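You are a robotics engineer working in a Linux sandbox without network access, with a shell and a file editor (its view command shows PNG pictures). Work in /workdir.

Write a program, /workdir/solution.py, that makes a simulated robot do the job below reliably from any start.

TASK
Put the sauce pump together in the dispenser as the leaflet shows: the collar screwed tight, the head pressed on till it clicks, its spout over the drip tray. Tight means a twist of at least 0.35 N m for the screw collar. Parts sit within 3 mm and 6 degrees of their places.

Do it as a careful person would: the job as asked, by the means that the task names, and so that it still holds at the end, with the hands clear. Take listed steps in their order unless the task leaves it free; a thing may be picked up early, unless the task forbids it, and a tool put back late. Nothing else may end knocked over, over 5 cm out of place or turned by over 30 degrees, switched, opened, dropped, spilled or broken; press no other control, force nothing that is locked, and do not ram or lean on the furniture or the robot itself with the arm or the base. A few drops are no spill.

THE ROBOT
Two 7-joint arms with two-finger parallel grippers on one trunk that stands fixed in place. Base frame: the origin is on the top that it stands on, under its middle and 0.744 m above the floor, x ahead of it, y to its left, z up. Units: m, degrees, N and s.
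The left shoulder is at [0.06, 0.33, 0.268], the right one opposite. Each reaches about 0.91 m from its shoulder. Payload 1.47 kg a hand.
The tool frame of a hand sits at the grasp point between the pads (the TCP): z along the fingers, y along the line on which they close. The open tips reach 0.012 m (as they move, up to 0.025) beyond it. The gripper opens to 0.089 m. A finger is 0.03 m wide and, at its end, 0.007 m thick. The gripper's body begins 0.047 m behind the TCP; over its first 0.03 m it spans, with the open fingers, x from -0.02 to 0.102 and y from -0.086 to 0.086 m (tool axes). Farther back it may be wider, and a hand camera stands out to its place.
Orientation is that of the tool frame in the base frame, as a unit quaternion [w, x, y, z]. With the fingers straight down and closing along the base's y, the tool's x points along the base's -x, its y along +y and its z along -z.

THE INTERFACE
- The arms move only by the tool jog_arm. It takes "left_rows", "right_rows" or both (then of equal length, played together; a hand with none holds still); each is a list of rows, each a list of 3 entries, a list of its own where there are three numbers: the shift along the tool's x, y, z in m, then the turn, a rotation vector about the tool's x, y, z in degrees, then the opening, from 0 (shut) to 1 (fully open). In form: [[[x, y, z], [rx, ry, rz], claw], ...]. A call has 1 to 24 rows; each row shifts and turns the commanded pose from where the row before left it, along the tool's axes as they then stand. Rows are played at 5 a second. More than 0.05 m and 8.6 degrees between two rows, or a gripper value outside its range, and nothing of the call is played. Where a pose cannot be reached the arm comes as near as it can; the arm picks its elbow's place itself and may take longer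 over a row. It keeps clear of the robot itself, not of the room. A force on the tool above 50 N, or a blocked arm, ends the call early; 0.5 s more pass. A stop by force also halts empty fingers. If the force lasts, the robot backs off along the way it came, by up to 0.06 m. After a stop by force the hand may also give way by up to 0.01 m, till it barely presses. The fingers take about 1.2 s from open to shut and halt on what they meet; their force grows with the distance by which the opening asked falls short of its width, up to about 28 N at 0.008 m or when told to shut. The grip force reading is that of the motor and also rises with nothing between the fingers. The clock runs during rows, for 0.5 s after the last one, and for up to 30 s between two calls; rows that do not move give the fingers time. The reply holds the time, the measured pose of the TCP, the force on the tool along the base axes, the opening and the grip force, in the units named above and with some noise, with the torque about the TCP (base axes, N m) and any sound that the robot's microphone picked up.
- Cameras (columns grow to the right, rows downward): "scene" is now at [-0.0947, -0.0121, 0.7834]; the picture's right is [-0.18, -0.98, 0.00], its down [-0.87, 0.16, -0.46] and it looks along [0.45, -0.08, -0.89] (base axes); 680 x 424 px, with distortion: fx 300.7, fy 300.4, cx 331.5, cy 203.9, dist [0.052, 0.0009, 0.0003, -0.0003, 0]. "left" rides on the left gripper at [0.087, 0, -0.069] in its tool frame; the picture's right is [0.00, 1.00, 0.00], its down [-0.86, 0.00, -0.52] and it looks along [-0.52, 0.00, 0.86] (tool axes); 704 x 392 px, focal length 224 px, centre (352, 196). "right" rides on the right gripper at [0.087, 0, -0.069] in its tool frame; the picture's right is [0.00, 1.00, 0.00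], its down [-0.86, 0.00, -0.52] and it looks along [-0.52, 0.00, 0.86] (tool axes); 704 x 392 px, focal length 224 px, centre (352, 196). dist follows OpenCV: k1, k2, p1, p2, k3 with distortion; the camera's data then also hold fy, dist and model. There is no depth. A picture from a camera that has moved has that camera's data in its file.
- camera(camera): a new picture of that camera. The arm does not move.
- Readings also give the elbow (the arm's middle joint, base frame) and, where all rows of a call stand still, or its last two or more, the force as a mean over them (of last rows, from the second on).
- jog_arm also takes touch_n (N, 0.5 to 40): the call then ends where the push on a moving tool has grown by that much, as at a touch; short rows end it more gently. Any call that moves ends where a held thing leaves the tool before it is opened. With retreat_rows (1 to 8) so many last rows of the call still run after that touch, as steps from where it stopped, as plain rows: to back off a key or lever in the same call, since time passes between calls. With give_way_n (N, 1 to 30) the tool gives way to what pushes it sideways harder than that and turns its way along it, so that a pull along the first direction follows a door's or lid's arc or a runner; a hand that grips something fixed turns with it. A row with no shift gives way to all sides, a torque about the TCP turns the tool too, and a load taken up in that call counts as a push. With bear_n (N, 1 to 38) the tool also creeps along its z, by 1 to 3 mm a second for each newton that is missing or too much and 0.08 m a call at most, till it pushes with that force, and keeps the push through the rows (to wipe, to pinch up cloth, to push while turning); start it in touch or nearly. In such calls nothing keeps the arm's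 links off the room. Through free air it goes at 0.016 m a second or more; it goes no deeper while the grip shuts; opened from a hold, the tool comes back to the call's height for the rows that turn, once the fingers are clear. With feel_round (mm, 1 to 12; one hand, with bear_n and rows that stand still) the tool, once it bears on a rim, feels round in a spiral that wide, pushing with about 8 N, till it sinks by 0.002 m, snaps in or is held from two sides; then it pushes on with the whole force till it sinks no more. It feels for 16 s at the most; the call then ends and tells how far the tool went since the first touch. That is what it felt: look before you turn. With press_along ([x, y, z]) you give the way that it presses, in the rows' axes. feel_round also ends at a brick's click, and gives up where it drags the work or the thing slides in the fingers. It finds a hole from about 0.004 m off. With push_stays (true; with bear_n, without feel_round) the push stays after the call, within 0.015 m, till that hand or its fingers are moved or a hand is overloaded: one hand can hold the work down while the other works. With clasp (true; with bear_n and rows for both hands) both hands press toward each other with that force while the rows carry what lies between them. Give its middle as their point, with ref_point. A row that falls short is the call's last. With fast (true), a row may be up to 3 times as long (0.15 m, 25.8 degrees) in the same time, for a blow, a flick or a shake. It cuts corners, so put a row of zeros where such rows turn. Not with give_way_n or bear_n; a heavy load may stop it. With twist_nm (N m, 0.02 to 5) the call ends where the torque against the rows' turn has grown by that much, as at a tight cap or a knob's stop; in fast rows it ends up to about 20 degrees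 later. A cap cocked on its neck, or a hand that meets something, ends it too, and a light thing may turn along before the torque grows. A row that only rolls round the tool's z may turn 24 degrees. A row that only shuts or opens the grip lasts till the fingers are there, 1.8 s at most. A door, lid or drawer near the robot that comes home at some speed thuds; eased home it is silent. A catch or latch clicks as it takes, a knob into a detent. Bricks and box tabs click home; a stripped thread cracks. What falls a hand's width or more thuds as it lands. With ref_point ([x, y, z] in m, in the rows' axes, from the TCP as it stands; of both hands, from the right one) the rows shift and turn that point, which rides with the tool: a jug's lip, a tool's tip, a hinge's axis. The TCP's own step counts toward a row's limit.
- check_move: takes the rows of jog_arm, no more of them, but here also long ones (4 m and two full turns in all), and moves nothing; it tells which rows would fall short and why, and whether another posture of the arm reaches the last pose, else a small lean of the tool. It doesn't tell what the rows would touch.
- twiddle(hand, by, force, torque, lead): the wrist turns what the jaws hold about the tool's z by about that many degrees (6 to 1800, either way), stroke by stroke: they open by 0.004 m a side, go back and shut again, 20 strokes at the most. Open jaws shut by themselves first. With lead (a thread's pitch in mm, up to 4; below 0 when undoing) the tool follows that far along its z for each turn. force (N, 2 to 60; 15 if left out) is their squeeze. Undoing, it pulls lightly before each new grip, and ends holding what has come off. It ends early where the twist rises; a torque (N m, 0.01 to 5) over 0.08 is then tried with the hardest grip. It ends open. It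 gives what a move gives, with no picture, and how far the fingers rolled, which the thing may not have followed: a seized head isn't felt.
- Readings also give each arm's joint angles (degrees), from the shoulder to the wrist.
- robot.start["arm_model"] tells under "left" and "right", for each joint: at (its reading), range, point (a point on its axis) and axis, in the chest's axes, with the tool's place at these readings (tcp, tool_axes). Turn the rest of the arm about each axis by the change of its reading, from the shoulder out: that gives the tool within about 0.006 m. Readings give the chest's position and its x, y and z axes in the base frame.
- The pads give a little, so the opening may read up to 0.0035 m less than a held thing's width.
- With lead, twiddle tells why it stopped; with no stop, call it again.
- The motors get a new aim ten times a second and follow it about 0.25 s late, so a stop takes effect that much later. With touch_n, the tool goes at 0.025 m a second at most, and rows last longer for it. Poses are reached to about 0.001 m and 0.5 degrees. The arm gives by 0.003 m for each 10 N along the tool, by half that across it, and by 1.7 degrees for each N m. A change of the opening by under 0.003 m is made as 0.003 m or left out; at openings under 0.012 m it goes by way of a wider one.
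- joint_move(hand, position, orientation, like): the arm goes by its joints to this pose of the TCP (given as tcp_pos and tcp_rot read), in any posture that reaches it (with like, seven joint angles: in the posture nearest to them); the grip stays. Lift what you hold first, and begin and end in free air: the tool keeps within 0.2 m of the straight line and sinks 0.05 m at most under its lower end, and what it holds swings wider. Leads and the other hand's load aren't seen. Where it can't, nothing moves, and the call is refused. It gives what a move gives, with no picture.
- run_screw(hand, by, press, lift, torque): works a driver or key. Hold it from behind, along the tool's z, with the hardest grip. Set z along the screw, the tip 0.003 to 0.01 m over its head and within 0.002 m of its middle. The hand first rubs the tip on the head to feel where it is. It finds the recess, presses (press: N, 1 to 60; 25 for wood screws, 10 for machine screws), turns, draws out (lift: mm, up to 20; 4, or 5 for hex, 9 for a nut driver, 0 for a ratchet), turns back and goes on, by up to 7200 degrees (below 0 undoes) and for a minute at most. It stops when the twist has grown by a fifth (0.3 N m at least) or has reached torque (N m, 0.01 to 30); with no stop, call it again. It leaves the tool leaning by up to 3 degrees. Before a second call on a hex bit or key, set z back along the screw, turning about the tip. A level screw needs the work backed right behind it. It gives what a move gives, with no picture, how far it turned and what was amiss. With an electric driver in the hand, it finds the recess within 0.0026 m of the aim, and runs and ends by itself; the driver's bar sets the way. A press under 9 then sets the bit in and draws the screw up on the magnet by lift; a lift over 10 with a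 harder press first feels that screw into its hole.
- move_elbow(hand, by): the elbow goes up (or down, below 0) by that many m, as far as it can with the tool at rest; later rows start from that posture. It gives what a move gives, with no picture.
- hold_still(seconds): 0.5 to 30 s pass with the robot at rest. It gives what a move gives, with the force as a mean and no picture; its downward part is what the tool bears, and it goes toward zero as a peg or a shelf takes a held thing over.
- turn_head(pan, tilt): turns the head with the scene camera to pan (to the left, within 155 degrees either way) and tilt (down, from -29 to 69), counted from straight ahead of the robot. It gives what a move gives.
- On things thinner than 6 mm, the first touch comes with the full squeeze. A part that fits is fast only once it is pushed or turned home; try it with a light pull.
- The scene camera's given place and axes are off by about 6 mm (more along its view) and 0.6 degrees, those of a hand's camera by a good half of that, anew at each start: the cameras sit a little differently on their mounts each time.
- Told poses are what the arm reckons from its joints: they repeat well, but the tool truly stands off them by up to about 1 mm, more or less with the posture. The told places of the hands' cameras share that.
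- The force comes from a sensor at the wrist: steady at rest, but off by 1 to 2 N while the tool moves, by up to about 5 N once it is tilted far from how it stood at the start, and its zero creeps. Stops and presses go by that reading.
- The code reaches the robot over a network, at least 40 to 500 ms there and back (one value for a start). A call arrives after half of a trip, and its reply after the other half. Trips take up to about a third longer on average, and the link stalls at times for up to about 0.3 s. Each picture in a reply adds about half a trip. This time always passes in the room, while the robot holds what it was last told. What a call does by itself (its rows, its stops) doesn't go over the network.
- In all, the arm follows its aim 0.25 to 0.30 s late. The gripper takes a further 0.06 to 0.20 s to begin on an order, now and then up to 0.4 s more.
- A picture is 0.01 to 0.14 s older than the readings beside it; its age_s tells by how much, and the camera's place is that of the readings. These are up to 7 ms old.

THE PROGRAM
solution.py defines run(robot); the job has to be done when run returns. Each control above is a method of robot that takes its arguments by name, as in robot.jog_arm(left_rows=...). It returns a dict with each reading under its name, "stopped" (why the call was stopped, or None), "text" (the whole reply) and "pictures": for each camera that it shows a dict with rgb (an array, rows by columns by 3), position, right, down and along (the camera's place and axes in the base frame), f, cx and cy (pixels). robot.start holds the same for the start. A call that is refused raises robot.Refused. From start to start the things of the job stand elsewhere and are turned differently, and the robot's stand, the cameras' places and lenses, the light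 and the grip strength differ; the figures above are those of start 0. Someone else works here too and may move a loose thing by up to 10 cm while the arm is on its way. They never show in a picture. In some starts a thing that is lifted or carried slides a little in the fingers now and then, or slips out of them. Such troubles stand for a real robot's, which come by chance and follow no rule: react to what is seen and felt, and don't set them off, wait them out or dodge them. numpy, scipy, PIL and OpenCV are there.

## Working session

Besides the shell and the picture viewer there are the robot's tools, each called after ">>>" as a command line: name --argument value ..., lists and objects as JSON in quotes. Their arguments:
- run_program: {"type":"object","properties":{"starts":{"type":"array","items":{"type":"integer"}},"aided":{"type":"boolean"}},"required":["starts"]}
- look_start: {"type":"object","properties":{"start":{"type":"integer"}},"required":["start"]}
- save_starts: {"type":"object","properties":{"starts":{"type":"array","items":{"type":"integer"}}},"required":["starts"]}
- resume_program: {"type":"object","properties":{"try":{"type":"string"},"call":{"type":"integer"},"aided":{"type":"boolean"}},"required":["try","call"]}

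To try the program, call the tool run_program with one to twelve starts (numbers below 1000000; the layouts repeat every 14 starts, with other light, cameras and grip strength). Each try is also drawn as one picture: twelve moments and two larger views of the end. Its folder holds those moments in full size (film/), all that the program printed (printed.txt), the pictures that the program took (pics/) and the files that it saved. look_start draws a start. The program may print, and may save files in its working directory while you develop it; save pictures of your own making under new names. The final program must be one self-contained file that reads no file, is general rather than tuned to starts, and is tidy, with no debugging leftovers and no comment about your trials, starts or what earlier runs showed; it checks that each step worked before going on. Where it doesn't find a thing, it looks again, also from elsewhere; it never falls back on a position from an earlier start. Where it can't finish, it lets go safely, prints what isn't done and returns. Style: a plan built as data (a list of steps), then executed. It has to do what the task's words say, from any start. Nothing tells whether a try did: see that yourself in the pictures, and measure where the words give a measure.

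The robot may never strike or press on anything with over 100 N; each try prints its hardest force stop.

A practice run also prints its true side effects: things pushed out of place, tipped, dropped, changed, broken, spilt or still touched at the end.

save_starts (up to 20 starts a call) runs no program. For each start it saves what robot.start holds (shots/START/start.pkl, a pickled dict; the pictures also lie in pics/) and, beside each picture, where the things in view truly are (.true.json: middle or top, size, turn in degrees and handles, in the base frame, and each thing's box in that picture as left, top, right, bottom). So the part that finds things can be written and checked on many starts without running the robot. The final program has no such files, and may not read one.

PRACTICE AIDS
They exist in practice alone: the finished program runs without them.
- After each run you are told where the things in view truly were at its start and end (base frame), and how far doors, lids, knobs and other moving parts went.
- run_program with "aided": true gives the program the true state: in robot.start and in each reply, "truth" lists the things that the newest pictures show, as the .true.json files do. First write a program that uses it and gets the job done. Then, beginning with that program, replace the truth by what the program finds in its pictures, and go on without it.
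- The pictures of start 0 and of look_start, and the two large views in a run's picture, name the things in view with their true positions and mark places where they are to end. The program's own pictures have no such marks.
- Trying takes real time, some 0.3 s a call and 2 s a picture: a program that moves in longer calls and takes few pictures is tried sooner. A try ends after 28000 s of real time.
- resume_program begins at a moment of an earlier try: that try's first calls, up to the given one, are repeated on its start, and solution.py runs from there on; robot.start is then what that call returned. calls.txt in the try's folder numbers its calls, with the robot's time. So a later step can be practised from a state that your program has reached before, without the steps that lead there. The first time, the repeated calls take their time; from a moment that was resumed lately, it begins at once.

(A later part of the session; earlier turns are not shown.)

```bash
cd /workdir; cat src/50_room.py src/60_motion.py
```

```text
# ---------------------------------------------------------------- the room

CAN = Shape("can", DISPENSER.solids[2:], DISPENSER.rims)
NEIGHBOURS_HEIGHT = 0.33
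FURNITURE_BELIEF = 0.25


class Room:
    """What is known of the counter and of the things on it."""

    def __init__(self, dispenser, bases):
        self.dispenser = dispenser
        self.leaflet = self.stand = None
        self.feet = [Thing(FOOT, shift(base)) for base in bases]
        self.loose = {}  # the parts on the counter
        self.fitted = {}  # the poses, in the dispenser's frame, of the parts that are in it
        self.lost = {}  # where parts that have gone missing were last
        self.views = []  # the close views taken so far

    @property
    def top(self):
        return self.dispenser.pose[2, 3] - 0.003

    @property
    def clutter(self):
        """How high above the counter a part may stand, seen or not."""
        return 0.008 + (PLUNGER if BARREL in self.fitted else BARREL).height

    @property
    def furniture(self):
        things = [self.dispenser, *self.feet]
        things += [Thing(TENT, self.leaflet.pose)] if self.leaflet else []
        return things + ([self.stand] if self.stand else [])

    @property
    def pump(self):
        return [Thing(shape, self.dispenser.pose @ pose) for shape, pose in self.fitted.items()]

    @property
    def things(self):
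        return [*self.furniture, *self.pump, *self.loose.values()]

    def lose(self, shape, way=0):
        """Notes that a part has to be looked for again, about that way from where it was."""
        self.lost[shape] = self.loose.pop(shape).middle + way

    def cells(self, step, border=0.0):
        """Points that cover the counter."""
        xs, ys = (span(low + border, high - border, step) for low, high in (DEPTH, LENGTH))
        return carry(self.dispenser.pose, grid(xs, ys, [-0.003]))

    def floor(self, point):
        """The height of what a small thing at this place would rest on."""
        heights = [self.top]
        for thing in self.furniture:
            for solid in thing.shape.solids:
                level = np.r_[thing.local(point)[:2], solid.middle[2]]
                if solid.colour == FLOOR and solid.distance(level) < 0:
                    heights.append(thing.pose[2, 3] + solid.corners[:, 2].max())
        return max(heights)

    def distance(self, points, skip=()):
        """Distance from the things, the wall and what may stand beyond the counter's ends."""
        x, y, z = np.moveaxis(self.dispenser.local(points), -1, 0)
        beyond = np.maximum(LENGTH[1] + 0.05 - abs(y), z - NEIGHBOURS_HEIGHT)
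        distances = [thing.distance(points) for thing in self.things if thing.shape not in skip]
        return np.min([x - DEPTH[0] - 0.012, beyond, *distances], axis=0)


def find_dispenser(view):
    """The best guess at the dispenser in a wide view, and its support."""
    tiles = [Thing(CAN, shift(place)) for place in grid(span(-.2, .9, .1), span(-.8, .8, .1), [0])]
    cans = [search([tile], [view], patch(0.048, 0.004))
            for tile in tiles if view.shows(tile.middle)]
    fits = []
    for can, _ in sorted(cans, key=lambda entry: -entry[1])[:8]:
        turned = [Thing(DISPENSER, can.pose @ turn(Z, angle)) for angle in range(0, 360, 6)]
        dispenser, _ = search(turned, [view], patch(0.003, 0.003))
        dispenser = align(dispenser, [view], slack(.01, .01, .0003, rz=5))
        fits.append((dispenser, support(dispenser, [view])[0]))
    return likeliest(fits)


def find_leaflet(room, views):
    """The leaflet, as the pale card behind the dispenser, and its support."""
    behind = room.dispenser.pose @ shift((-0.28, 0, -0.003))
    turned = [Thing(LEAFLET, behind @ turn(Z, 90 + angle)) for angle in span(-40, 40, 2.5)]
    offsets = grid(span(-.15, .15, .0075), span(-.24, .24, .0075), [0]) @ behind[:3, :3].T
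    return refit(search(turned, views, offsets, pallor)[0], views, pallor)


def find_stand(room, view):
    """The drying stand, sought where the counter is blue, and its support; or none."""
    places = room.cells(0.01, border=0.03)
    around = places[:, None] + patch(0.03, 0.015)
    places = places[np.multiply(*view.read(view.blueness, around)).mean(1) > 0.2]
    if len(places) == 0:
        return None, 0
    turned = [Thing(STAND, pose) for pose in turn(Z, span(0, 175, 5))]
    rough, blue = search(turned, [view], places, azure)
    turned = [Thing(STAND, rough.pose @ turn(Z, end + angle))
              for end in (0, 180) for angle in span(-12, 12, 3)]
    offsets = grid(span(-.06, .06, .003), span(-.018, .018, .003), [0]) @ rough.pose[:3, :3].T
    stand, _ = refit(search(turned, [view], offsets)[0], [view])
    return stand, support(stand, [view], strictness=0.8)[0] * min(blue / 0.5, 1)


def refit(thing, views, measure=support):
    """A piece of furniture fitted to the views from near its pose, and its support."""
    turned = [Thing(thing.shape, thing.pose @ turn(Z, angle)) for angle in span(-3, 3, 1)]
    thing, _ = search(turned, views, patch(0.03, 0.003), measure)
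    thing = align(thing, views, slack(.003, .003, .001, rz=1))
    return thing, measure(thing, views)[0]
# ---------------------------------------------------------------- moving the hands

TOUCH = 4  # N
ROUTE_MARGIN = 0.02
SELF_GUARD = (.07, .11, .2, .21), (.007, 0, 0, .012)  # by height, the gap the robot keeps to itself
BASE_GUARD = capsule((15, 0, 25), (15, 0, 100), 60)  # what it keeps out of round an arm's base
JOINT_LEVERS = np.array([1, 1, 0.7, 0.7, 0.5, 0.4, 0.2])  # how much each joint sweeps


def sweep(one, other):
    return np.linalg.norm((one - other) * JOINT_LEVERS, axis=-1)


def between(one, other, step):
    return np.linspace(one, other, int(np.ceil(sweep(one, other) / step)) + 1)


def upright_postures(rolls):
    """A lattice of postures with the tool pointing down."""
    lattice = grid(span(-160, 160, 20), span(-50, 30, 20), span(50, 130, 20), rolls)
    base, shoulder, elbow, roll = lattice.T
    wrist = 180 - shoulder - elbow
    return np.c_[base, shoulder, 0 * base, elbow, 0 * base, wrist, roll][wrist < 150]


class Hand(Arm):
    """One arm with its gripper and camera."""

    def __init__(self, rig, name):
        start = rig.reply
        super().__init__(start["arm_model"][name], np.array(start["chest position"]))
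        self.rig, self.name = rig, name
        self.claw = min(1.0, self.width / FULL_OPENING)
        self.load = None  # the part that is held, in the tool frame
        self.errand = None  # the errand on which it was taken
        self.grip = 0.0  # the opening at which it was gripped
        self.perch = self.pose[:3, 3]  # where the hand last was in free air
        self.mount = Mount(inverse(self.pose) @ told_pose(start["pictures"][name]))
        self.shunned = []  # postures that the arm could not be brought to
        self.lookouts = np.zeros((0, 7))  # postures for looking at the counter

    def reading(self, key):
        return np.array(self.rig.reply[f"{self.name}_{key}"], float)

    @property
    def posture(self):
        return self.reading("joint angles")

    @property
    def width(self):
        return float(self.reading("gripper_width"))

    @property
    def pose(self):
        rotation = Rotation.from_quat(np.roll(self.reading("tcp_rot"), -1))
        return frame(rotation.as_matrix(), self.reading("tcp_pos"))

    @property
    def bulk(self):
        return self.balls(self.posture, self.width)[0]

    @property
    def other(self):
        return next(hand for hand in self.rig.hands if hand is not self)

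    def room_to_spare(self, postures, width, load=None, level=None, alone=False):
        """For each posture and ball, the gap beyond its margin to the nearest obstacle.

        Given a level, the hand has to stay that far above the counter.  Alone, the other
        arm is taken to have made way.
        """
        room = self.rig.room
        carried = filling(load.shape) if load else np.zeros((0, 4))
        if load:
            carried[:, :3] = carry(load.pose, carried[:, :3])
        balls, links, margins = self.balls(postures, width, carried)
        gap = room.distance(balls[..., :3]) - balls[..., 3]
        height = balls[..., 2] - balls[..., 3] - room.top
        if level is None:
            height[:, margins <= FINGER_MARGIN] = 1
        height[:, links > 3] -= level or 0
        robot = np.vstack([MAST_BALLS, HEAD_BALL, self.other.column if alone else self.other.bulk,
                           *(BASE_GUARD + np.r_[hand.base, 0] for hand in self.rig.hands)])
        robot[:, 3] += np.interp(robot[:, 2], *SELF_GUARD)
        gap = np.minimum.reduce([gap, height, gaps(balls, robot)])
        for far, near in ((links == TOOL, links <= 3), ((links > 4) & (links < TOOL), links <= 2)):
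            gap[:, far] = np.minimum(gap[:, far], gaps(balls[:, far], balls[:, near]))
        return (gap - margins)[:, links > 1]

    def cost(self, postures, width, **conditions):
        """How awkward and cramped postures are; infinite where they touch or failed twice."""
        spare = self.room_to_spare(postures, width, alone=True, **conditions)
        cramp = np.sqrt(np.exp(-np.maximum(spare, 0) / 0.005).sum(1))
        misgiving = self.misgiving(postures)
        cost = self.strain(postures) + cramp + 5 * misgiving
        return np.where((spare.min(1) > 0) & (misgiving < 1.9), cost, np.inf)

    def misgiving(self, postures):
        """How near postures are to those that have failed."""
        return sum((np.exp(-sweep(postures, failed) / 15) for failed in self.shunned),
                   np.zeros(len(postures)))

    def approaches(self, poses, lift, width):
        """For each tool pose, the cost of coming down the lift to it, and the first posture."""
        postures, which = self.postures(poses)
        costs = np.zeros(len(which))
        for share in (0, 0.2, 0.5, 1):
            if len(which):
                goals = shift(share * lift) @ poses[which]
                postures, reached = self.solve(goals, postures, rounds=5)
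                costs += np.where(reached, self.cost(postures, width), np.inf) / 4
                postures, which, costs = (a[np.isfinite(costs)] for a in (postures, which, costs))
        best, starts = np.full(len(poses), np.inf), np.zeros((len(poses), 7))
        order = np.argsort(-costs)
        best[which[order]], starts[which[order]] = costs[order], postures[order]
        return best, starts

    def route(self, goal):
        """Postures that lead to the goal with straight, free ways between them."""
        ends = np.array([self.posture, goal])
        level = 0.07 if self.load else self.rig.room.clutter

        def spare(postures):
            return self.room_to_spare(postures, self.width, self.load, level).min(1)

        def free(postures):
            allowed = at_ends - 0.003 + 0.0004 * sweep(postures[:, None], ends)
            return spare(postures) >= np.minimum(allowed.min(1), ROUTE_MARGIN)

        def passable(one, other):
            return free(between(one, other, 2)).all()

        at_ends = spare(ends)
        if passable(*ends):
            return [goal]
        steps = grid((-.08, 0, .08), (-.08, 0, .08), (0.03, 0.1, 0.2))
        nearby = [self.solve(shift(steps) @ self.tool(end), np.tile(end, (len(steps), 1)))[0]
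                  for end in ends]
        nodes = np.vstack([*nearby, upright_postures(np.r_[ends[:, 6], -120, 0, 120])])
        nodes = nodes[np.isfinite(self.strain(nodes)) & (self.misgiving(nodes) < 0.5)]
        nodes = np.vstack([ends, nodes[free(nodes)]])
        lengths = sweep(nodes[:, None], nodes) + 5
        close = lengths <= np.sort(lengths)[:, min(30, len(nodes) - 1), None]
        close[:2] = True
        lengths *= close | close.T
        proven = set()
        for _ in range(400):
            total, before = dijkstra(lengths ** 1.3, indices=1, return_predecessors=True)
            if not np.isfinite(total[0]):
                break
            path = [0]
            while path[-1] != 1:
                path.append(before[path[-1]])
            for a, b in set(zip(path, path[1:])) - proven:
                if not passable(nodes[a], nodes[b]):
                    lengths[a, b] = lengths[b, a] = 0
                    break
                proven.add((a, b))
            else:
                for k in reversed(range(1, len(path) - 1)):
                    if passable(nodes[path[k - 1]], nodes[path[k + 1]]):
                        del path[k]
                return nodes[path[1:]]
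        self.shunned.append(goal)
        raise Setback(f"there is no free way for the {self.name} arm")

    def act(self, control, **arguments):
        """Works a control; tells why it stopped early, if it did, and notices a lost load."""
        stopped = self.rig.call(control, **arguments)
        if control == "joint_move":
            self.perch = self.pose[:3, 3]
        empty = "left the tool" in (stopped or "") or self.width < 0.6 * self.grip - 0.002
        if self.load and empty:
            lost, self.load = self.load.moved(self.pose), None
            self.rig.room.lost[lost.shape] = lost.middle
            log("   lost at", lost.middle, stopped, self.width)  #dbg
            raise Setback(f"the {lost.shape.name} has slipped out of the fingers")
        return stopped

    def back_off(self):
        """Goes back up to where the hand last was in free air."""
        way = self.perch - self.pose[:3, 3]
        if way[2] > 0.008:
            self.glide(shift(way if np.linalg.norm(way[:2]) > 0.015 else way * Z) @ self.pose)

    def travel(self, goal):
        """Goes to a posture through free air."""
        self.back_off()
        for corner in self.route(goal):
            for posture in between(self.posture, corner, 40)[1:]:
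                pose = self.tool(posture)
                quaternion = np.roll(Rotation.from_matrix(pose[:3, :3]).as_quat(), 1)
                stopped = self.act("joint_move", hand=self.name, position=pose[:3, 3].tolist(),
                                   orientation=quaternion.tolist(), like=posture.tolist())
                log("   travel", self.name, posture.round(), (self.posture - posture).round(1), stopped)  #dbg
                if stopped:
                    self.shunned.append(posture)
                    raise Setback(f"the {self.name} arm was stopped on its way: {stopped}")

    def make_way(self, postures, width):
        """Moves aside, if need be, for the other arm to go through the given postures."""
        other = self.other
        way = np.vstack([between(a, b, 15) for a, b in zip([other.posture, *postures], postures)])
        ends = np.vstack(other.balls(postures, width)[0])
        taken = np.vstack([*other.balls(way, width)[0], ends, ends - (0, 0, 0.06, 0)])
        self.keep_off(taken[np.unique(np.rint(taken / 0.03), axis=0, return_index=True)[1]])

    def keep_off(self, taken):
        """Parks well clear of the room that the given balls take up, unless it is so already."""
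        self.back_off()
        roll = np.clip(self.posture[6], -140, 140)
        options = np.vstack([self.posture, upright_postures([roll])])
        options = options[np.r_[True, np.isfinite(self.strain(options[1:]))]]
        balls, links, _ = self.balls(options, self.width)
        apart = np.array([gaps(entry[links > 0], taken) for entry in balls])
        spare = self.room_to_spare(options, self.width, level=0.25).min(1)
        cost = np.exp(-np.maximum(apart, -0.02) / 0.025).sum(1)
        cost += 0.01 * sweep(options, self.posture)
        cost[1:] += np.where(spare[1:] > ROUTE_MARGIN, 0.5, np.inf)
        tried = set()
        for choice in np.argsort(cost):
            if choice == 0:
                return
            if options[choice, 0] // 60 not in tried:
                tried.add(options[choice, 0] // 60)
                try:
                    return self.travel(options[choice])
                except Setback as setback:
                    print(f"Parking the {self.name} arm: {setback}.")

    def visit(self, *postures):
        """Goes to the first of the postures, once the other arm has made way for all of them."""
        self.back_off()
        self.other.make_way(np.array(postures), self.width)
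        self.travel(postures[0])

    def play(self, motions, **stops):
        """Moves the tool by steps in its own frame; tells why it stopped early, if it did."""
        rows = [[motion[:3, 3].tolist(),
                 Rotation.from_matrix(motion[:3, :3]).as_rotvec(degrees=True).tolist(), self.claw]
                for motion in motions]
        for first in range(0, len(rows), 24):
            stopped = self.act("jog_arm", **{f"{self.name}_rows": rows[first:first + 24]}, **stops)
            if stopped:
                return stopped
        return None

    def glide(self, goal, pace=0.025, **stops):
        """Moves the tool straight, by pace a row; tells why it stopped early, if it did."""
        motion = inverse(self.pose) @ goal
        step = np.r_[motion[:3, 3], Rotation.from_matrix(motion[:3, :3]).as_rotvec()]
        count = int(max(np.linalg.norm(step[:3]) / pace, np.linalg.norm(step[3:]) / 0.1)) + 1
        poses = [twist(step * k / count) for k in range(count + 1)]
        stopped = self.play([inverse(a) @ b for a, b in zip(poses, poses[1:])], **stops)
        log("   glide", (step[:3] * 1000).round(1), "off", ((self.pose - goal)[:3, 3] * 1000).round(1), Rotation.from_matrix(self.pose[:3, :3] @ goal[:3, :3].T).as_rotvec(degrees=True).round(1), "F", self.reading("force"), "q", self.posture.round(), (stopped or "")[:60], self.rig.reply.get("heard", ""))  #dbg
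        return stopped

    def cross(self, goal):
        """Moves the tool straight through what ought to be free air."""
        self.glide(goal)
        if np.linalg.norm((self.pose - goal)[:3, 3]) > 0.02:
            self.shunned.append(self.posture)
            raise Setback(f"the {self.name} arm was held up")

    def feel_to(self, goal, pace=0.025):
        """Moves the tool straight till it touches, more firmly where slant misleads the sensor."""
        self.glide(goal, pace, touch_n=TOUCH * (2 - float(goal[2, 2]) ** 2))

    def open_to(self, width):
        """Sets the opening, letting go of any load; at none the fingers grip."""
        self.claw, self.load = min(1.0, width / FULL_OPENING), None
        self.play([np.eye(4)])

    def blinds(self, posture):
        """The balls of the robot that may block the hand's camera in a posture."""
        balls = np.vstack([MAST_BALLS, self.other.bulk, self.balls(posture, self.width)[0]])
        balls[:, 3] += np.where(balls[:, 3] > 0.005, 0.006, 0.0007)
        eye = (self.tool(posture) @ self.mount.pose)[:3, 3]
        return balls[np.linalg.norm(balls[:, :3] - eye, axis=1) > 0.045]

    def look(self):
        """A picture from the hand's camera, once the arm is at rest."""
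        self.play([np.eye(4)])
        reply = self.rig.robot.camera(camera=self.name)
        view = View(reply["pictures"][self.name], self.pose, self.mount, self.blinds(self.posture),
                    self.width)
        record(self, view, reply)  #dbg
        return view


class Rig:
    """The robot, its last reply, and what it has learnt of the room."""

    def __init__(self, robot):
        self.robot, self.reply = robot, robot.start
        self.hands = [Hand(self, name) for name in ("left", "right")]
        self.ready = []  # the hands whose cameras are calibrated
        self.room = None
        self.clicked = False  # whether something was heard to snap home

    def call(self, control, **arguments):
        """Works a control; tells why it stopped early, if it did."""
        try:
            self.reply = getattr(self.robot, control)(**arguments)
        except self.robot.Refused as refusal:
            return f"refused: {refusal}"
        if self.reply.get("heard"): log("   HEARD", self.reply["heard"])  #dbg
        self.clicked |= any(sound in str(self.reply.get("heard")) for sound in ("snap", "click"))
        return self.reply["stopped"]

    def overview(self):
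        """A picture from the scene camera."""
        picture = self.robot.camera(camera="scene")["pictures"]["scene"]
        balls = np.vstack([MAST_BALLS[MAST_BALLS[:, 2] < 0.6], *(hand.bulk for hand in self.hands)])
        return View(picture, told_pose(picture), Mount(np.eye(4)), balls + (0, 0, 0, 0.008))
```

```bash
cd /workdir; cat src/70_errands.py; cat dev/tail_common.py dev/tail_main.py
```

```text
# ---------------------------------------------------------------- choosing grasps

FINGER_PLAY = 0.014  # how much wider than a part the fingers come down
SPINS = span(0, 345, 15)
ACROSS_SPOUT, ALONG_SPOUT = np.array([-20, 0, 20, 160, 180, 200]), (-98, -82, 82, 98)
OVER_SPOUT = 0.009  # how deep the head can be gripped from any side
TILTS = np.array([0, 10, 20, 30, 45, 60])  # of the fingers against a part's axis
LIFT, SHOVE = 0.1, 0.06
EASY = 4  # an errand that costs less is not worth bettering


@dataclass(frozen=True)
class Part:
    """How a part is held and where it goes.  Heights are above the dispenser's plate."""
    shape: Shape
    width: float  # where it is gripped
    depth: float  # how far the fingertips go below its top
    entry: float  # the height of its foot where it meets the pump
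    engaged: float  # the height of its foot below which it has surely gone in
    seat: float  # the height of its foot when it is in place
    ledge: float  # the height of what is then under the fingertips
    tilt: float = 60  # how far the fingers may slant when they put it in
    by_foot: bool = False  # whether it is held by its foot rather than by its top
    by_ends: bool = False  # whether it is held between its two ends
    shoved: bool = False  # whether it is only pushed along with shut fingers

    @property
    def opening(self):
        return 0 if self.shoved else self.width + FINGER_PLAY

    @property
    def inverted(self):
        return replace(self, by_foot=True, width=np.ptp(self.shape.solids[0].corners[:, 0]))

    @property
    def end(self):
        """The frame, in the part's own, in which the end that is held is the top."""
        return shift(self.shape.height * Z) @ turn(X, 180) if self.by_foot else np.eye(4)

    def seated(self, room, rise=0.0):
        return Thing(self.shape, room.dispenser.pose @ shift((self.seat + rise) * Z))

    def grasp(self, spin, tilt, lying=False):
        """The tool's pose in the part's frame, and how far the fingertips stay above its foot."""
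        side, angle = (1 if tilt >= 0 else -1), np.radians(abs(tilt))
        aside, depth = min(0.015 * np.cos(angle), 0.002 / max(np.tan(angle), 1e-6)), self.depth
        if lying:
            depth -= 0.0025 * (self.shape is HEAD)  # one finger has to stop short of the spout
            more = max(-0.005, 0.03 * np.cos(angle) - self.width / 2 + 0.0015) - aside
            aside, depth = aside + more, depth + max(more, 0) * np.tan(angle)
        corner = shift((side * aside, 0, self.shape.height - depth))
        pad = shift((side * 0.015, 0, -fingertip(self.width)))
        tool = self.end @ turn(Z, spin) @ corner @ DOWN @ turn(Y, tilt) @ pad
        return tool, self.shape.height - depth

    def grasps(self, pose, tilt):
        """The grasps at a tilt in which the fingers close level on the part in a pose."""
        if self.by_ends:
            axle = shift(self.shape.height / 2 * Z) @ turn(Z, heading(pose[2]) + tilt)
            short = max(0.015 * np.sin(np.radians(abs(tilt))) - 0.007, -0.003)
            back = shift(-(fingertip(self.width) + short) * Z)
            return axle @ turn(X, (90, -90)) @ turn(Y, -90) @ back
        pose = pose @ self.end
        if abs(lean(pose) - abs(tilt)) > 70:
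            spins = []
        elif lean(pose) > 45:
            spins = [heading(-pose[2]) + (180 if tilt > 0 else 0)]
        elif self.shape is HEAD and self.depth > OVER_SPOUT:
            spins = ALONG_SPOUT if self.by_foot and tilt else ACROSS_SPOUT
        else:
            spins = SPINS
        lying = lean(pose) > 45 or (self.by_foot and tilt != 0)  # now, or where it is set down
        return np.array([self.grasp(spin, tilt, lying)[0] for spin in spins])


@dataclass
class Errand:
    """One hand's way of taking a part from where it is to a place."""
    cost: float
    hand: Hand
    part: Part
    thing: Thing
    grasp: np.ndarray  # the tool in the part's frame
    lift: np.ndarray  # from the grasp to where the hand hovers
    departure: np.ndarray  # the posture in which it hovers there
    place: np.ndarray = None  # the part's pose where it is let go
    arrival: np.ndarray = None  # the posture in which it hovers over that


def gaps_along(room, thing, ways):
    """The gap between a part and what is round it, at ten stages of each of the straight ways."""
    balls = filling(thing.shape)
    balls[:, :3] = carry(thing.pose, balls[:, :3])
    robot = np.vstack([MAST_BALLS, *(foot.pose[:, 3] * (1, 1, 0, 0) + capsule(*LINKS[0][1:])
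                                     for foot in room.feet)])
    stages = ways[:, None, None] * span(0.1, 1, 0.1)[:, None, None]
    path = balls + np.pad(stages, [(0, 0)] * 3 + [(0, 1)])
    gap = room.distance(path[..., :3], [thing.shape]) - path[..., 3]
    return np.minimum(gap, gaps(path, robot)).min(2)


def way_out(room, thing):
    """The lift, as upright as may be, on which a part keeps clear of what is round it."""
    lifts = patch(0.04, 0.02) + LIFT * Z
    cramp = np.exp(-gaps_along(room, thing, lifts) / 0.004).sum(1)
    return lifts[np.argmin(cramp + 20 * np.linalg.norm(lifts[:, :2], axis=1))]


def blindness(hand, thing, poses):
    """The share of a part that other things hide from the camera of a hand in each pose."""
    others = [other for other in hand.rig.room.things if other.shape is not thing.shape
              and other.distance(thing.middle[None])[0] < 0.11]
    points = carry(thing.pose, thing.shape.corners[::7])
    eyes = np.repeat((poses @ hand.mount.pose)[:, :3, 3], len(points), axis=0)
    hidden = np.zeros(len(eyes), bool)
    for other in others:
        hidden |= other.hides(np.tile(points, (len(poses), 1)), eyes)
    return hidden.reshape(len(poses), -1).mean(1)


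def takings(hand, part, thing, tilt):
    """A hand's ways to take the part with the fingers at a tilt."""
    return ways_down(hand, part, thing, part.grasps(thing.pose, tilt))


def ways_down(hand, part, thing, grasps):
    """A hand's ways of coming down to the grasps, as errands with no end yet."""
    if len(grasps) == 0:
        return []
    lift = way_out(hand.rig.room, thing)
    costs, departures = hand.approaches(thing.pose @ grasps, lift, part.opening)
    slant = 180 - lean(thing.pose @ grasps)
    costs += 3 * blindness(hand, thing, shift(0.03 * Z) @ thing.pose @ grasps) + (slant / 25) ** 2
    costs += 0.002 * sweep(departures, hand.posture)
    return [Errand(cost, hand, part, thing, grasp, lift, departure)
            for cost, grasp, departure in zip(costs, grasps, departures) if np.isfinite(cost)]


def completed(errands, places, rise):
    """The best of one hand's errands when they end at one of the places."""
    if not errands:
        return None
    hand, part = errands[0].hand, errands[0].part
    if part.shape is not HEAD and not part.shoved:
        places = (places[:, None] @ turn(Z, SPINS)).reshape(-1, 4, 4)
    poses = places[:, None] @ np.array([errand.grasp for errand in errands])
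    where, which = np.nonzero((abs(poses[..., 2, 1]) < 0.1) & (poses[..., 2, 2] < 0))
    _, first, alike = np.unique(poses[where, which].round(4) + 0.0, True, True, axis=0)
    if len(first) == 0:
        return None
    costs, arrivals = hand.approaches(poses[where, which][first], rise * Z, part.opening)
    costs, arrivals = costs[alike.ravel()], arrivals[alike.ravel()]
    costs += np.array([errand.cost for errand in errands])[which]
    costs += 0.002 * sweep(arrivals, np.array([errand.departure for errand in errands])[which])
    best = costs.argmin()
    if not np.isfinite(costs[best]):
        return None
    return replace(errands[which[best]], cost=costs[best], place=places[where[best]],
                   arrival=arrivals[best])


def either_way(thing):
    """The thing; if it lies and its ends are alike, also the same thing end for end."""
    if lean(thing.pose) < 45 or thing.shape not in (SPRING, RING):
        return [thing]
    return [thing, Thing(thing.shape, thing.pose @ PARTS[thing.shape].inverted.end)]


def cheapest(errands):
    return min(filter(None, errands), key=lambda errand: errand.cost, default=None)


def best_errand(rig, part, thing, ending, steepest):
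    """The cheapest errand for a part, steeper tilts being tried only while they may pay."""
    best = None
    for tilt in sorted({*TILTS, *-TILTS}, key=abs):
        if abs(tilt) > steepest or (best and best.cost < EASY + (tilt / 12) ** 2):
            break
        places, rise = ending(part.grasp(0, tilt, lean(thing.pose) > 45)[1])
        best = cheapest([best, *(completed(takings(hand, part, variant, tilt), places, rise)
                                 for hand in rig.ready for variant in either_way(thing))])
    return best


def errand_to_pump(rig, part, thing):
    """The best way to take the part straight to the dispenser, if there is one."""
    def ending(free_length):
        foot = max(part.seat, part.ledge + 0.0025 - free_length)
        return part.seated(rig.room, foot - part.seat).pose[None], part.entry + 0.03 - foot

    return best_errand(rig, part, thing, ending, part.tilt)


def errand_to_spot(rig, part, thing, spot):
    """The best way to stand the part upright on a spot, if there is one."""
    places = shift(spot) @ turn(Z, span(0, 315, 45) if part.shape is HEAD else [0])
    return best_errand(rig, part, thing, lambda _: (places, LIFT), 60)


def free_spots(rig, thing):
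    """Some roomy spots on the counter, those that both hands reach well first."""
    spots = rig.room.cells(0.05, border=0.08)
    raised = np.c_[spots + 0.06 * Z, np.zeros(len(spots))]
    robot = np.vstack([MAST_BALLS, *(hand.column for hand in rig.hands)])
    free = rig.room.distance(spots + 0.01 * Z, [thing.shape])
    spots = spots[(free > 0.06) & (gaps(raised, robot) > 0.1)]
    costs = np.linalg.norm(spots - 0.38 * X, axis=1)
    costs += 0.4 * np.linalg.norm(spots - thing.middle, axis=1)
    return spots[np.argsort(costs)[:24:3]]


def errand_to_stand(rig, part, thing):
    """A way to stand the part up where it can be taken to the dispenser, if there is one."""
    best = None
    for spot in free_spots(rig, thing):
        errand = errand_to_spot(rig, part, thing, spot)
        if errand and errand_to_pump(rig, part, Thing(part.shape, errand.place)):
            best = cheapest([best, errand])
            if best.cost < EASY:
                break
    return best


def ways_to_take(rig, parts, thing, tilts):
    """For each hand, its ways to take the thing by any of the holds, tilted to either side."""
    holds = list(itertools.product(parts, either_way(thing), {*tilts, *np.negative(tilts)}))
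    return [[errand for hold in holds for errand in takings(hand, *hold)] for hand in rig.ready]


def ways_to_lay(rig, part, thing):
    """Ways to take an awkward part, the plainest first, each with how it is to rest after."""
    shallow = replace(part, depth=OVER_SPOUT)
    if lean(thing.pose) > 135:
        sides = [Thing(part.shape, frame(resting(part.shape, rest).pose[:3, :3], thing.middle))
                 for rest in FALLEN[part.shape][:-1]]
        yield ways_to_take(rig, [part.inverted], thing, (30, 45, 60)), sides
        yield ways_to_take(rig, [part.inverted], thing, [0]), [thing]
        yield ways_to_take(rig, [shallow.inverted], thing, TILTS), [thing]
    elif lean(thing.pose) > 45:
        deepest = 0.036 if part.shape in (SPRING, PLUNGER) else part.depth
        holds = [replace(part, depth=depth) for depth in span(part.depth, deepest, 0.006)]
        for tilts in ([90], (75, 105), (60, 120)):
            yield ways_to_take(rig, holds, thing, tilts), [thing]
        if part.shape in (SPRING, COLLAR, RING):
            endwise = replace(part, by_ends=True, width=part.shape.height)
            yield ways_to_take(rig, [endwise], thing, (0, 15, 30, 45)), [thing]
    elif part.shape is HEAD:
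        yield ways_to_take(rig, [shallow], thing, TILTS), [thing]


def onward_errand(rig, part, thing, spot):
    """The next step toward the dispenser for a part that lies on a spot, if there is one."""
    if lean(thing.pose) > 135:
        return cheapest(itertools.chain(*ways_to_take(rig, [part.inverted], thing, [45])))
    return errand_to_pump(rig, part, thing) or errand_to_spot(rig, part, thing, spot)


def errand_to_lay(rig, part, thing):
    """A way to lay an awkward part down where it is easier to take, if there is one."""
    for ways, rests in ways_to_lay(rig, part, thing):
        best, spots = None, free_spots(rig, thing)
        for spot, rest, angle in itertools.product(spots, rests, range(0, 360, 72)):
            laid = settled(rig.room, rest.moved(shift(spot) @ turn(Z, angle) @ shift(-rest.middle)))
            errand = cheapest(completed(way, laid.pose[None], LIFT) for way in ways)
            onward = errand and onward_errand(rig, part, laid, spot)
            if onward:
                best = cheapest([best, replace(errand, cost=errand.cost + onward.cost)])
                if best.cost < cheapest(itertools.chain(*ways)).cost + 2 * EASY:
                    break
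        if best:
            return best
    return None


def errand_to_clear(rig, part, thing):
    """A way to take a close neighbour out of the part's way, if there is one."""
    others = [other for other in rig.room.loose.values() if other.shape is not part.shape]
    for other in sorted(others, key=lambda other: other.distance(thing.middle[None])[0]):
        if other.distance(thing.middle[None])[0] < 0.06:
            job = rig, PARTS[other.shape], other
            errand = errand_to_stand(*job) or errand_to_lay(*job)
            if errand:
                return errand
    return None


def poses_behind(room, thing, way, aside):
    """Tool poses, in the part's frame, with the back of the shut fingers just behind it."""
    ahead, balls = turn(Z, heading(way)), filling(thing.shape)
    x, y, _ = (carry(thing.pose, balls[:, :3]) @ ahead[:3, :3]).T
    line = np.average(y, weights=balls[:, 3] ** 3) + aside
    rear = (x - 1.2 * balls[:, 3])[abs(y - line) < 0.02 + balls[:, 3]].min()
    heel, back, spin = grid(span(-60, 60, 20), (0, 20, 40), (-90, 90)).T
    poses = turn(X, heel) @ turn(Y, -back) @ turn(Z, spin) @ DOWN
    tips = carry(poses, fingers(0).corners)
    places = np.c_[rear - 0.005 - tips[..., 0].max(1),
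                   line - (fingertip(0) - 0.008) * poses[:, 1, 2],
                   room.floor(thing.middle) + 0.004 - tips[..., 2].min(1)]
    return inverse(thing.pose) @ ahead @ shift(places) @ poses


def ways_to_room(room, thing):
    """The free level ways that lead a part to where it has more room, the best first."""
    ways = np.vstack([IN_PLACE, circle(0, SHOVE, 16)])
    gap = gaps_along(room, thing.moved(shift(0.002 * Z)), ways)
    x, y, _ = room.dispenser.local(thing.middle + ways).T
    ease = np.minimum.reduce([gap[:, -1], (DEPTH[1] - x) / 2, (LENGTH[1] - abs(y)) / 2])
    ease += sum(foot.distance(thing.middle + ways, horizon=0.25) for foot in room.feet) / 4
    return [ways[k] for k in np.argsort(-ease)
            if ease[k] > ease[0] and gap[k].min() > min(gap[0, 0], 0) - 0.002]


def errand_to_shove(rig, part, thing):
    """A way to push the part along the counter out of a tight place, if there is one."""
    room, part = rig.room, replace(part, shoved=True)
    ways = ways_to_room(room, thing)
    for way, aside in [*itertools.product(ways, (0, -0.012, 0.012)),
                       *itertools.product(ways, (-0.02, 0.02))]:
        poses = poses_behind(room, thing, way, aside)
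        starts = [ways_down(hand, part, thing, poses) for hand in rig.ready]
        room.loose[part.shape] = shoved = thing.moved(shift(way))
        errand = cheapest(completed(start, shoved.pose[None], LIFT) for start in starts)
        room.loose[part.shape] = thing
        if errand:
            return errand
    return None


def next_errand(rig, part):
    """The errand that best gets the part on toward the pump, and whether it gets it there."""
    for way in (errand_to_pump, errand_to_stand, errand_to_lay, errand_to_clear, errand_to_shove):
        errand = way(rig, part, rig.room.loose[part.shape])
        if errand:
            return errand, way is errand_to_pump
    rig.room.lose(part.shape)
    raise Setback(f"no hand can take the {part.shape.name} where it lies")


LID, NECK, RIM, STEM = .0945, .11, .1245, .1715  # the tops of can, neck, barrel and plunger
PARTS = {part.shape: part for part in (
    Part(BARREL, width=.0384, depth=.011, entry=NECK, engaged=.022, seat=.0175, ledge=NECK),
    Part(BALL, width=.014, depth=.0115, entry=RIM, engaged=.13, seat=.049, ledge=RIM, tilt=45),
    Part(SPRING, width=.022, depth=.012, entry=RIM, engaged=.112, seat=.064, ledge=RIM),
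    Part(PLUNGER, width=.012, depth=.028, entry=RIM, engaged=.1225, seat=.106, ledge=RIM, tilt=30),
    Part(COLLAR, width=.0507, depth=.014, entry=STEM, engaged=.111, seat=.1, ledge=LID, tilt=20),
    Part(RING, width=.0243, depth=.011, entry=STEM, engaged=.131, seat=.128, ledge=.128, tilt=20),
    Part(HEAD, width=.0359, depth=.012, entry=STEM, engaged=.169, seat=.16, ledge=.142, tilt=20))}
import pickle, time
np.set_printoptions(precision=4, suppress=True, linewidth=200)
NOMINAL=frame(Rotation.from_matrix(np.array([[0,1,0],[-0.8563,0,-0.5165],[-0.5165,0,0.8563]]).T).as_matrix(),[0.087,0,-0.069])
def fmt(T): return (T[:3,3]*1000).round(1).tolist(),Rotation.from_matrix(T[:3,:3]).as_rotvec(degrees=True).round(2).tolist()
COUNT=[0]; TAG=['']; TRUTH={}
def state(rig):
    r=rig.room
    return dict(dispenser=r.dispenser.pose.copy(),leaflet=r.leaflet and r.leaflet.pose.copy(),stand=r.stand and r.stand.pose.copy(),loose={k.name:t.pose.copy() for k,t in r.loose.items()},fitted={k.name:t.copy() for k,t in r.fitted.items()},mounts={h.name:h.mount.pose.copy() for h in rig.hands},bases=[h.base for h in rig.hands])
def record(hand, view, reply):
    pic=dict(reply['pictures'][hand.name]); pic['png']=cv2.imencode('.png',pic.pop('rgb'))[1]
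    for t in reply.get('truth',[]): TRUTH[t['name']]=t
    pickle.dump(dict(pic=pic,hand=hand.name,carrier=view.carrier,balls=view.balls,width=view.width,truth=reply.get('truth'),tag=TAG[0],load=hand.load and (hand.load.shape.name,hand.load.pose.copy()),state=state(hand.rig),time=hand.rig.reply['time']),open('v%03d.pkl'%COUNT[0],'wb'))
    log('   picture',COUNT[0],hand.name,TAG[0],'t=%.0f'%hand.rig.reply['time'],'cpu=%.0f'%time.process_time())
    COUNT[0]+=1
_print=print
def log(*a):
    with open('log.txt','a') as f: _print(*a,file=f)
def print(*a):
    _print(*a); log('>>',*a)
NAMES={'pump barrel':BARREL,'valve ball':BALL,'pump spring':SPRING,'pump plunger':PLUNGER,'portion ring':RING,'screw collar':COLLAR,'pump head':HEAD}
def wrong(thing, pose=np.eye(4)):
    for n,t in TRUTH.items():
        if NAMES.get(n) is thing.shape:
            c=thing.corners; lo,hi=thing.shape.corners.min(0),thing.shape.corners.max(0); mid=carry(thing.pose,((lo+hi)/2)[None])[0]
            if thing.shape is HEAD: mid=carry(thing.pose,np.array([[.0345,0,.0145]]))[0]
            return 'err',((mid-t['centre'])@pose[:3,:3]*1000).round(1).tolist(),'lean %.1f/%s'%(lean(thing.pose),t['tilt']),'yaw %.0f'%wrap(heading(thing.pose[:3,0])-t['yaw']+90) if thing.shape is HEAD else ''
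def resumed(robot,d,f='end.pkl',load=None):
    s=int(d.split('start')[-1]); import os
    D=pickle.load(open(f'/workdir/{d}/start.pkl' if os.path.exists(f'/workdir/{d}/start.pkl') else f'/workdir/shots/{s}/start.pkl','rb'))
    class R: pass
    r=R(); r.start=D; rig=Rig(r); rig.robot=robot; rig.call('hold_still',seconds=0.5)
    S=pickle.load(open(f'/workdir/{d}/{f}','rb')); V=S; S=S.get('state',S); B={s.name:s for s in PARTS}
    room=rig.room=Room(Thing(DISPENSER,S['dispenser']),S['bases']); room.leaflet=Thing(LEAFLET,S['leaflet']); room.stand=Thing(STAND,S['stand'])
    room.loose={B[k]:Thing(B[k],v) for k,v in S['loose'].items()}; room.fitted={B[k]:v for k,v in S["fitted"].items()}
    for h in rig.hands:
        h.mount.pose=S['mounts'][h.name]; h.claw=min(1,h.width/FULL_OPENING); h.perch=h.pose[:3,3]
        if V.get('load') and V['hand']==h.name: h.load=Thing(B[V['load'][0]],V['load'][1]); h.claw=0
    plan_lookouts(rig); rig.ready=list(rig.hands)
    return rig
def keep_start(robot):
    pickle.dump({**robot.start,'pictures':{k:{a:b for a,b in p.items() if a!='rgb'} for k,p in robot.start['pictures'].items()}},open('start.pkl','wb'))
def keep_state(rig,n):
    pickle.dump(state(rig),open('end.pkl','wb')); pickle.dump(state(rig),open('s%02d.pkl'%n,'wb'))
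PROBE=[lambda h:'']
def probe_head(hand):
    r=hand.rig.robot.camera(camera=hand.name)
    return [(t['tilt'],t['centre'][2]) for t in r['truth'] if t['name']=='pump head']
def go_on(rig,first,last=99):
    for step in PLAN[first:last]:
        if not carry_out(rig,step): return print('Not done',step.text)
        log('DONE',step.text)
    print('done')
```

```bash
cd /workdir; cat /tmp/t62.out; grep -n -E "ball|>>|DONE|HEARD" runs/043_start266/log.txt | cut -c1-200 | head -50; grep -h "inspect ball" runs/04*/log.txt runs/037*/log.txt | awk '{print $3}' | sort -n | tr '\n' ' '
```

```text
2:DONE find the dispenser t=0
13:DONE calibrate the left hand's camera t=22
28:DONE calibrate the right hand's camera t=47
30:DONE find the leaflet t=47
32:DONE find the drying stand t=47
39:   sought ball 0 0.73 [ 0.2144 -0.1204  0.0094]
51:found ball ('err', [0.4, -1.4, -0.6], 'lean 0.0/127', '')
53:DONE find the parts t=79
87:DONE put the barrel into the dispenser's neck t=138
88:errand ball left True 2.7 tilt 0 lean 0 [ 71.   8.  -0. 124.   0.  48. -79.] [ 59.   5.   0. 120.   0.  56. -77.]
93:   picture 12 left pick ball t=152 cpu=36
94:   review ball 0.72 [-0.4  0.6 -0.4] ('err', [0.0, -0.8, -0.9], 'lean 0.0/127', '')
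96:   picture 13 left pick ball t=156 cpu=36
98:   review ball 0.69 [0.6 0.4 0. ] ('err', [0.6, -0.4, -0.9], 'lean 0.0/127', '')
101:   gripped ball 0.0139 27.9 [-0.4  0.2  0.8]
102:   picture 14 left grip ball t=163 cpu=36
105:   HEARD thud
107:>> Trying to drop the ball into the barrel: the ball has slipped out of the fingers.
108:   HEARD thud, thud, thud, thud
110:   picture 15 left check ball t=175 cpu=37
112:   inspect ball 0.01 ('err', [725.4, 387.3, 790.0], 'lean 0.0/124', '')
115:   picture 16 left check ball t=185 cpu=38
117:   inspect ball 0.15 ('err', [725.2, 388.3, 790.4], 'lean 0.0/124', '')
122:   picture 17 right check ball t=198 cpu=38
124:   inspect ball 0.03 ('err', [724.8, 388.4, 790.8], 'lean 0.0/124', '')
126:   picture 18 right check ball t=203 cpu=40
127:   sought ball 0 0.17 [ 0.135  -0.258   0.0018]
128:   sought ball None 0 None
131:   picture 19 right check ball t=212 cpu=41
132:   sought ball 0 0.17 [ 0.141  -0.39    0.0018]
133:   sought ball None 0 None
137:   picture 20 right check ball t=221 cpu=42
138:   sought ball 0 0.18 [-0.03   -0.267   0.0018]
139:   sought ball None 0 None
141:   picture 21 right check ball t=227 cpu=44
142:   sought ball 0 0.18 [-0.03   -0.267   0.0018]
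143:   sought ball None 0 None
145:   picture 22 right check ball t=233 cpu=45
146:   sought ball 0 0.18 [-0.03   -0.267   0.0018]
147:   sought ball None 0 None
150:   picture 23 right check ball t=242 cpu=47
151:   sought ball 0 0.18 [-0.03   -0.267   0.0018]
152:   sought ball None 0 None
155:   picture 24 left check ball t=250 cpu=49
156:   sought ball 0 0.18 [-0.03   -0.267   0.0018]
157:   sought ball None 0 None
159:   picture 25 right check ball t=255 cpu=51
160:   sought ball 0 0.21 [ 0.03   -0.4748  0.0018]
161:   sought ball None 0 None
164:   picture 26 right check ball t=264 cpu=53
0.01 0.02 0.03 0.15 0.22 0.29 0.32 0.34 0.34 0.35 0.38 0.4 0.41 0.41 0.41 0.42 0.42 0.46 0.46 0.47 0.48 0.48 0.49 0.49 0.5 0.52 0.53 0.54 0.59 0.6 0.64 0.65 0.7 0.71 0.72 0.74 0.76 0.83 0.93 1.0 
```

```bash
cd /workdir; grep -v -E "travel|picture" runs/048_start272/log.txt | cut -c1-230 | head -80
```

```text
   sought spring 0 0.15 [0.162  0.303  0.0128]
   sought spring 90 0.23 [0.1464 0.3004 0.0027]
   sought spring 0 0.11 [0.141  0.303  0.0128]
   sought spring 90 0.34 [0.1392 0.3148 0.0027]
   sought spring 0 0.14 [0.144  0.306  0.0128]
   sought spring 90 0.35 [0.1392 0.3154 0.0027]
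   sought spring 0 0.14 [0.144  0.306  0.0128]
   sought spring 90 0.35 [0.1392 0.3154 0.0027]
   sought spring 0 0.1 [ 0.003  -0.285   0.0128]
   sought spring 90 0.3 [0.15   0.3142 0.0027]
   sought spring 0 0.1 [ 0.003  -0.285   0.0128]
   sought spring 90 0.3 [0.15   0.3142 0.0027]
   sought spring 0 0.13 [-0.081  -0.123   0.0128]
   sought spring 90 0.3 [0.15   0.3142 0.0027]
   sought spring 0 0.12 [-0.078  -0.138   0.0128]
   sought spring 90 0.3 [0.15   0.3142 0.0027]
   sought spring 0 0.12 [-0.078  -0.138   0.0128]
   sought spring 90 0.3 [0.15   0.3142 0.0027]
   sought spring 0 0.12 [-0.078  -0.138   0.0128]
   sought spring 90 0.3 [0.15   0.3142 0.0027]
   sought spring 0 0.12 [-0.078  -0.138   0.0128]
   sought spring 90 0.3 [0.15   0.3142 0.0027]
   sought spring 0 0.12 [-0.078  -0.138   0.0128]
   sought spring 90 0.3 [0.15   0.3142 0.0027]
   sought spring 0 0.12 [-0.078  -0.138   0.0128]
   sought spring 90 0.3 [0.15   0.3142 0.0027]
   sought spring 0 0.12 [-0.078  -0.138   0.0128]
   sought spring 90 0.3 [0.15   0.3142 0.0027]
   sought spring 0 0.12 [-0.078  -0.138   0.0128]
   sought spring 90 0.3 [0.15   0.3142 0.0027]
errand spring right False 11.1 tilt 90 lean 90 [72. 42. -1. 77. 34. 66. 72.] [  45.    7.    0.  126.   -0.   47. -119.]
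   review spring 0.5 [-4.4 -0.8  0. ] ('err', [6.6, -0.6, -0.3], 'lean 90.0/90', '')
   glide [30.6  1.  61.9] off [ 3.2 -0.5 46.1] [ 0.  0. -2.] F [-1.   0.6  0.6] q [71. 44.  1. 78. 33. 64. 71.]  
>> Trying to put the spring into the barrel: the right arm was held up.
   glide [-11.6  -0.  -20. ] off [-1.1  0.6  0.4] [0. 0. 0.] F [-0.9  0.6  0.6] q [71. 42.  1. 77. 32. 66. 72.]  
errand spring right False 8.9 tilt 90 lean 90 [51. 47. 32. 77.  8. 63. 83.] [   7.   17.   34.  116.    3.   59. -128.]
   review spring 0.48 [-1.2  1.2  0. ] ('err', [5.4, 0.6, -0.3], 'lean 90.0/90', '')
   glide [33.1 -3.7 60.1] off [ 0.4 -2.9 50.2] [  0.2  -0.  -11. ] F [-0.6  0.6  0.7] q [52. 50. 31. 74.  7. 64. 79.]  
>> Trying to put the spring into the barrel: the right arm was held up.
   glide [ -9.3  -0.1 -16.1] off [-0.1 -1.1 -0.7] [0. 0. 0.] F [-1.   0.5  0.7] q [52. 49. 31. 73.  8. 66. 80.]  
errand spring right shove 6.2 tilt 98 lean 90 [102.  36. -35.  92.  46.  63.  73.] [ 95.  49. -33.  71.  47.  71.  76.]
   review spring 0.65 [-2.6 -0.4  0. ] ('err', [2.8, 0.2, -0.3], 'lean 90.0/90', '')
   glide [24.3 -0.9 62.8] off [-1.  -0.6 52.4] [-0.   0.  -5.3] F [-1.   0.6  0.7] q [ 99.  37. -31.  92.  44.  62.  71.]  
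>> Trying to put the spring into the barrel: the right arm was held up.
   glide [ -5.    0.  -13.7] off [-0.1  0.3 -0.9] [-0.  -0.1 -0.1] F [-0.8  0.6  0.7] q [100.  36. -31.  91.  43.  63.  72.]  
errand spring right shove 6.4 tilt 100 lean 90 [ 26.  56.  67.  91. -36.  60. 119.] [ 38.  64.  65.  72. -38.  67. 117.]
   review plunger 0.45 [ 0.5 -0.  -0.6] ('err', [0.5, -0.5, -0.5], 'lean 0.0/0', '')
   review spring 0.64 [-1.6  1.   0. ] ('err', [1.2, 1.2, -0.3], 'lean 90.0/90', '')
   glide [11.3  3.9 68.3] off [-0.9  0.4 -0.9] [ 0.1  0.1 -0. ] F [-0.9  0.3  0.9] q [ 31.  59.  59.  93. -35.  52. 114.]  
   review head 0.42 [-1.4 -0.8 -0.7] ('err', [-0.9, -1.0, -0.7], 'lean 0.0/0', 'yaw -1')
   review spring 0.64 [-0.4  0.   0. ] ('err', [0.8, 1.2, -0.3], 'lean 90.0/90', '')
   glide [ 2.3  0.7 10.2] off [ 0.3 -0.7  0.1] [0.2 0.  0.1] F [-0.9  0.6  0.9] q [ 31.  60.  60.  92. -37.  52. 114.]  
   glide [ 3.2  0.8 22.2] off [-0.1  0.9 -0.6] [-0.4  0.   0.2] F [-0.7  0.7  1.1] q [ 33.  62.  57.  92. -38.  51. 114.]  
   glide [  4.  -59.8  -1.9] off [-0.1 -1.1  1.6] [-0.   0.  -0.1] F [-0.6  0.2  0.9] q [ 42.  69.  55.  71. -35.  59. 109.]  
   glide [-20.4  55.5 -98.2] off [-0.4 -1.3 -0.1] [ 0.3 -0.2  0. ] F [-0.9  0.5  0.6] q [ 28.  54.  64.  90. -31.  60. 112.]  
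   sought spring 0 0.14 [0.078  0.018  0.0128]
   sought spring 90 0.27 [0.1464 0.374  0.0027]
   sought spring 0 0.2 [0.5846 0.2922 0.0219]
   sought spring 90 0.33 [0.1404 0.3608 0.0027]
   sought spring 0 0.25 [0.143  0.3496 0.0128]
   sought spring 90 0.34 [0.1392 0.3598 0.0027]
   sought spring 0 0.22 [0.1424 0.351  0.0128]
   sought spring 90 0.47 [0.1386 0.3616 0.0027]
errand spring left shove 7.1 tilt 92 lean 90 [-31. -27.   0. 162.  -5.  84.  -6.] [-17. -27.  -0. 163.   3.  84.   4.]
   review spring 0.65 [ 0.  -0.4  0. ] ('err', [-0.4, -0.8, -0.3], 'lean 90.0/90', '')
   glide [43.5  0.9 51.7] off [-0.3  0.  -0.7] [-0.2  0.   0.5] F [-0.4 -1.   0.9] q [-29. -12.  -1. 166.  -6.  66.  -4.]  
   review spring 0.61 [0. 0. 0.] ('err', [-0.4, -0.8, -0.3], 'lean 90.0/90', '')
   glide [7.9 0.4 7.5] off [ 0.3 -0.2 -0.5] [-0.1  0.  -0.2] F [-0.2 -1.   0.7] q [-29. -10.  -0. 166.  -6.  64.  -4.]  
   glide [13.5 -0.3 16.5] off [ 0.1 -0.1  0.5] [ 0.4  0.  -0.2] F [-0.5 -0.7  0.8] q [-29.  -4.  -0. 166.  -7.  58.  -3.]  
   glide [ 1.5 60.  -1.8] off [-0.7  1.2  1.7] [0. 0. 0.] F [-0.2 -1.1  0.7] q [-21.  -5.   6. 166.   4.  58.   2.]  
   glide [-65.  -60.9 -73.1] off [ 21.  -48.8 -85.2] [0. 0. 0.] F [ 0.1 -1.3  1. ] q [-22.  -9.   5. 166.   3.  62.   1.]  
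   glide [-56.5 -53.6 -63.4] off [ 20.6 -48.1 -85. ] [0. 0. 0.] F [-0.3 -1.2  0.6] q [-22.  -9.   5. 166.   3.  62.   1.]  
   glide [-56.2 -52.8 -63.3] off [ 20.6 -48.1 -85. ] [0. 0. 0.] F [-0.1 -1.3  0.8] q [-22.  -9.   5. 166.   3.  62.   1.]  
   sought spring 0 0.2 [0.6616 0.175  0.0128]
   sought spring 90 0.38 [0.1456 0.3266 0.0027]
   sought spring 0 0.2 [0.669  0.17   0.0128]
   sought spring 90 0.35 [0.1456 0.3266 0.0027]
   sought spring 0 0.2 [0.669  0.17   0.0128]
   sought spring 90 0.39 [0.1456 0.327  0.0027]
   sought spring 0 0.22 [-0.0092 -0.2854  0.0128]
```

```bash
cd /workdir; sleep 240; cat /tmp/t62.out; pgrep -f t62.py; cat dev/t62.py
```

```text
0 r2.2/0 l2.5/0 l2.0/0 l2.1/10 r2.5/0 l3.2/10 l1.5/0
1 l1.7/0 r2.8/0 l2.1/0 r2.2/0 l2.2/10 r3.0/0 r1.6/0
2 l2.6/10 l7.9/60+l2.1/0 l2.2/0 l2.2/10 r2.5/0 r3.1/0 r1.5/0
3 l2.0/0 l2.8/0 r2.3/0 l1.8/0 r2.8/10 r2.9/0 r1.4/0
4 l1.6/0 l2.2/0 l2.1/0 r1.9/0 r2.3/0 r2.8/0 r1.4/0
5 l2.6/20 l2.2/10 l2.2/0 r1.9/0 l2.4/0 r2.7/0 r1.4/0
6 l1.9/0 l2.4/0 r8.8/90+l8.0/30 r1.8/0 l2.7/0 r3.1/0 r1.5/0
7 l2.3/10 l2.3/0 r7.0/90+l5.8/45 r1.7/0 r2.2/0 r2.6/0 l1.5/0
8 l1.9/0 l2.1/0 r2.2/0 r2.5/20 r2.4/0 r2.7/0 r2.7/30+r1.3/0
9 r1.7/0 l3.1/0 l2.8/0 r3.3/0 r3.9/0 r3.6/20 r2.6/10
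10 l2.5/0 l2.5/0 r2.5/0 l1.8/0 l2.2/0 l2.8/0 r1.6/0
11 l1.7/0 l2.1/0 r2.6/0 l1.8/0 l2.3/0 r3.1/0 r1.5/0
12 l2.5/0 l2.4/0 l2.8/0 r3.3/20 r3.4/20 r4.0/20 r2.2/10
13 r2.1/0 r2.8/0 l2.2/10 l1.7/0 l2.2/0 l3.2/10 l1.5/0
from t43 import *
def job(d):
    rig=rigof(d,'s02.pkl'); room=rig.room; out=[]
    for sh in ORDER:
        r=chain(rig,PARTS[sh],room.loose[sh]); room.loose.pop(sh,None); room.fitted[sh]=shift(PARTS[sh].seat*Z)
        out.append('+'.join(x.split()[1]+x.split()[2][1:]+'/'+x.split()[3][4:] if 'NONE' not in x else x for x in r))
    return int(d.split('start')[1])%14,out
if __name__=='__main__':
    for r in sorted(Pool(2).map(job,RUNS)): print(r[0],' '.join(r[1]))
```

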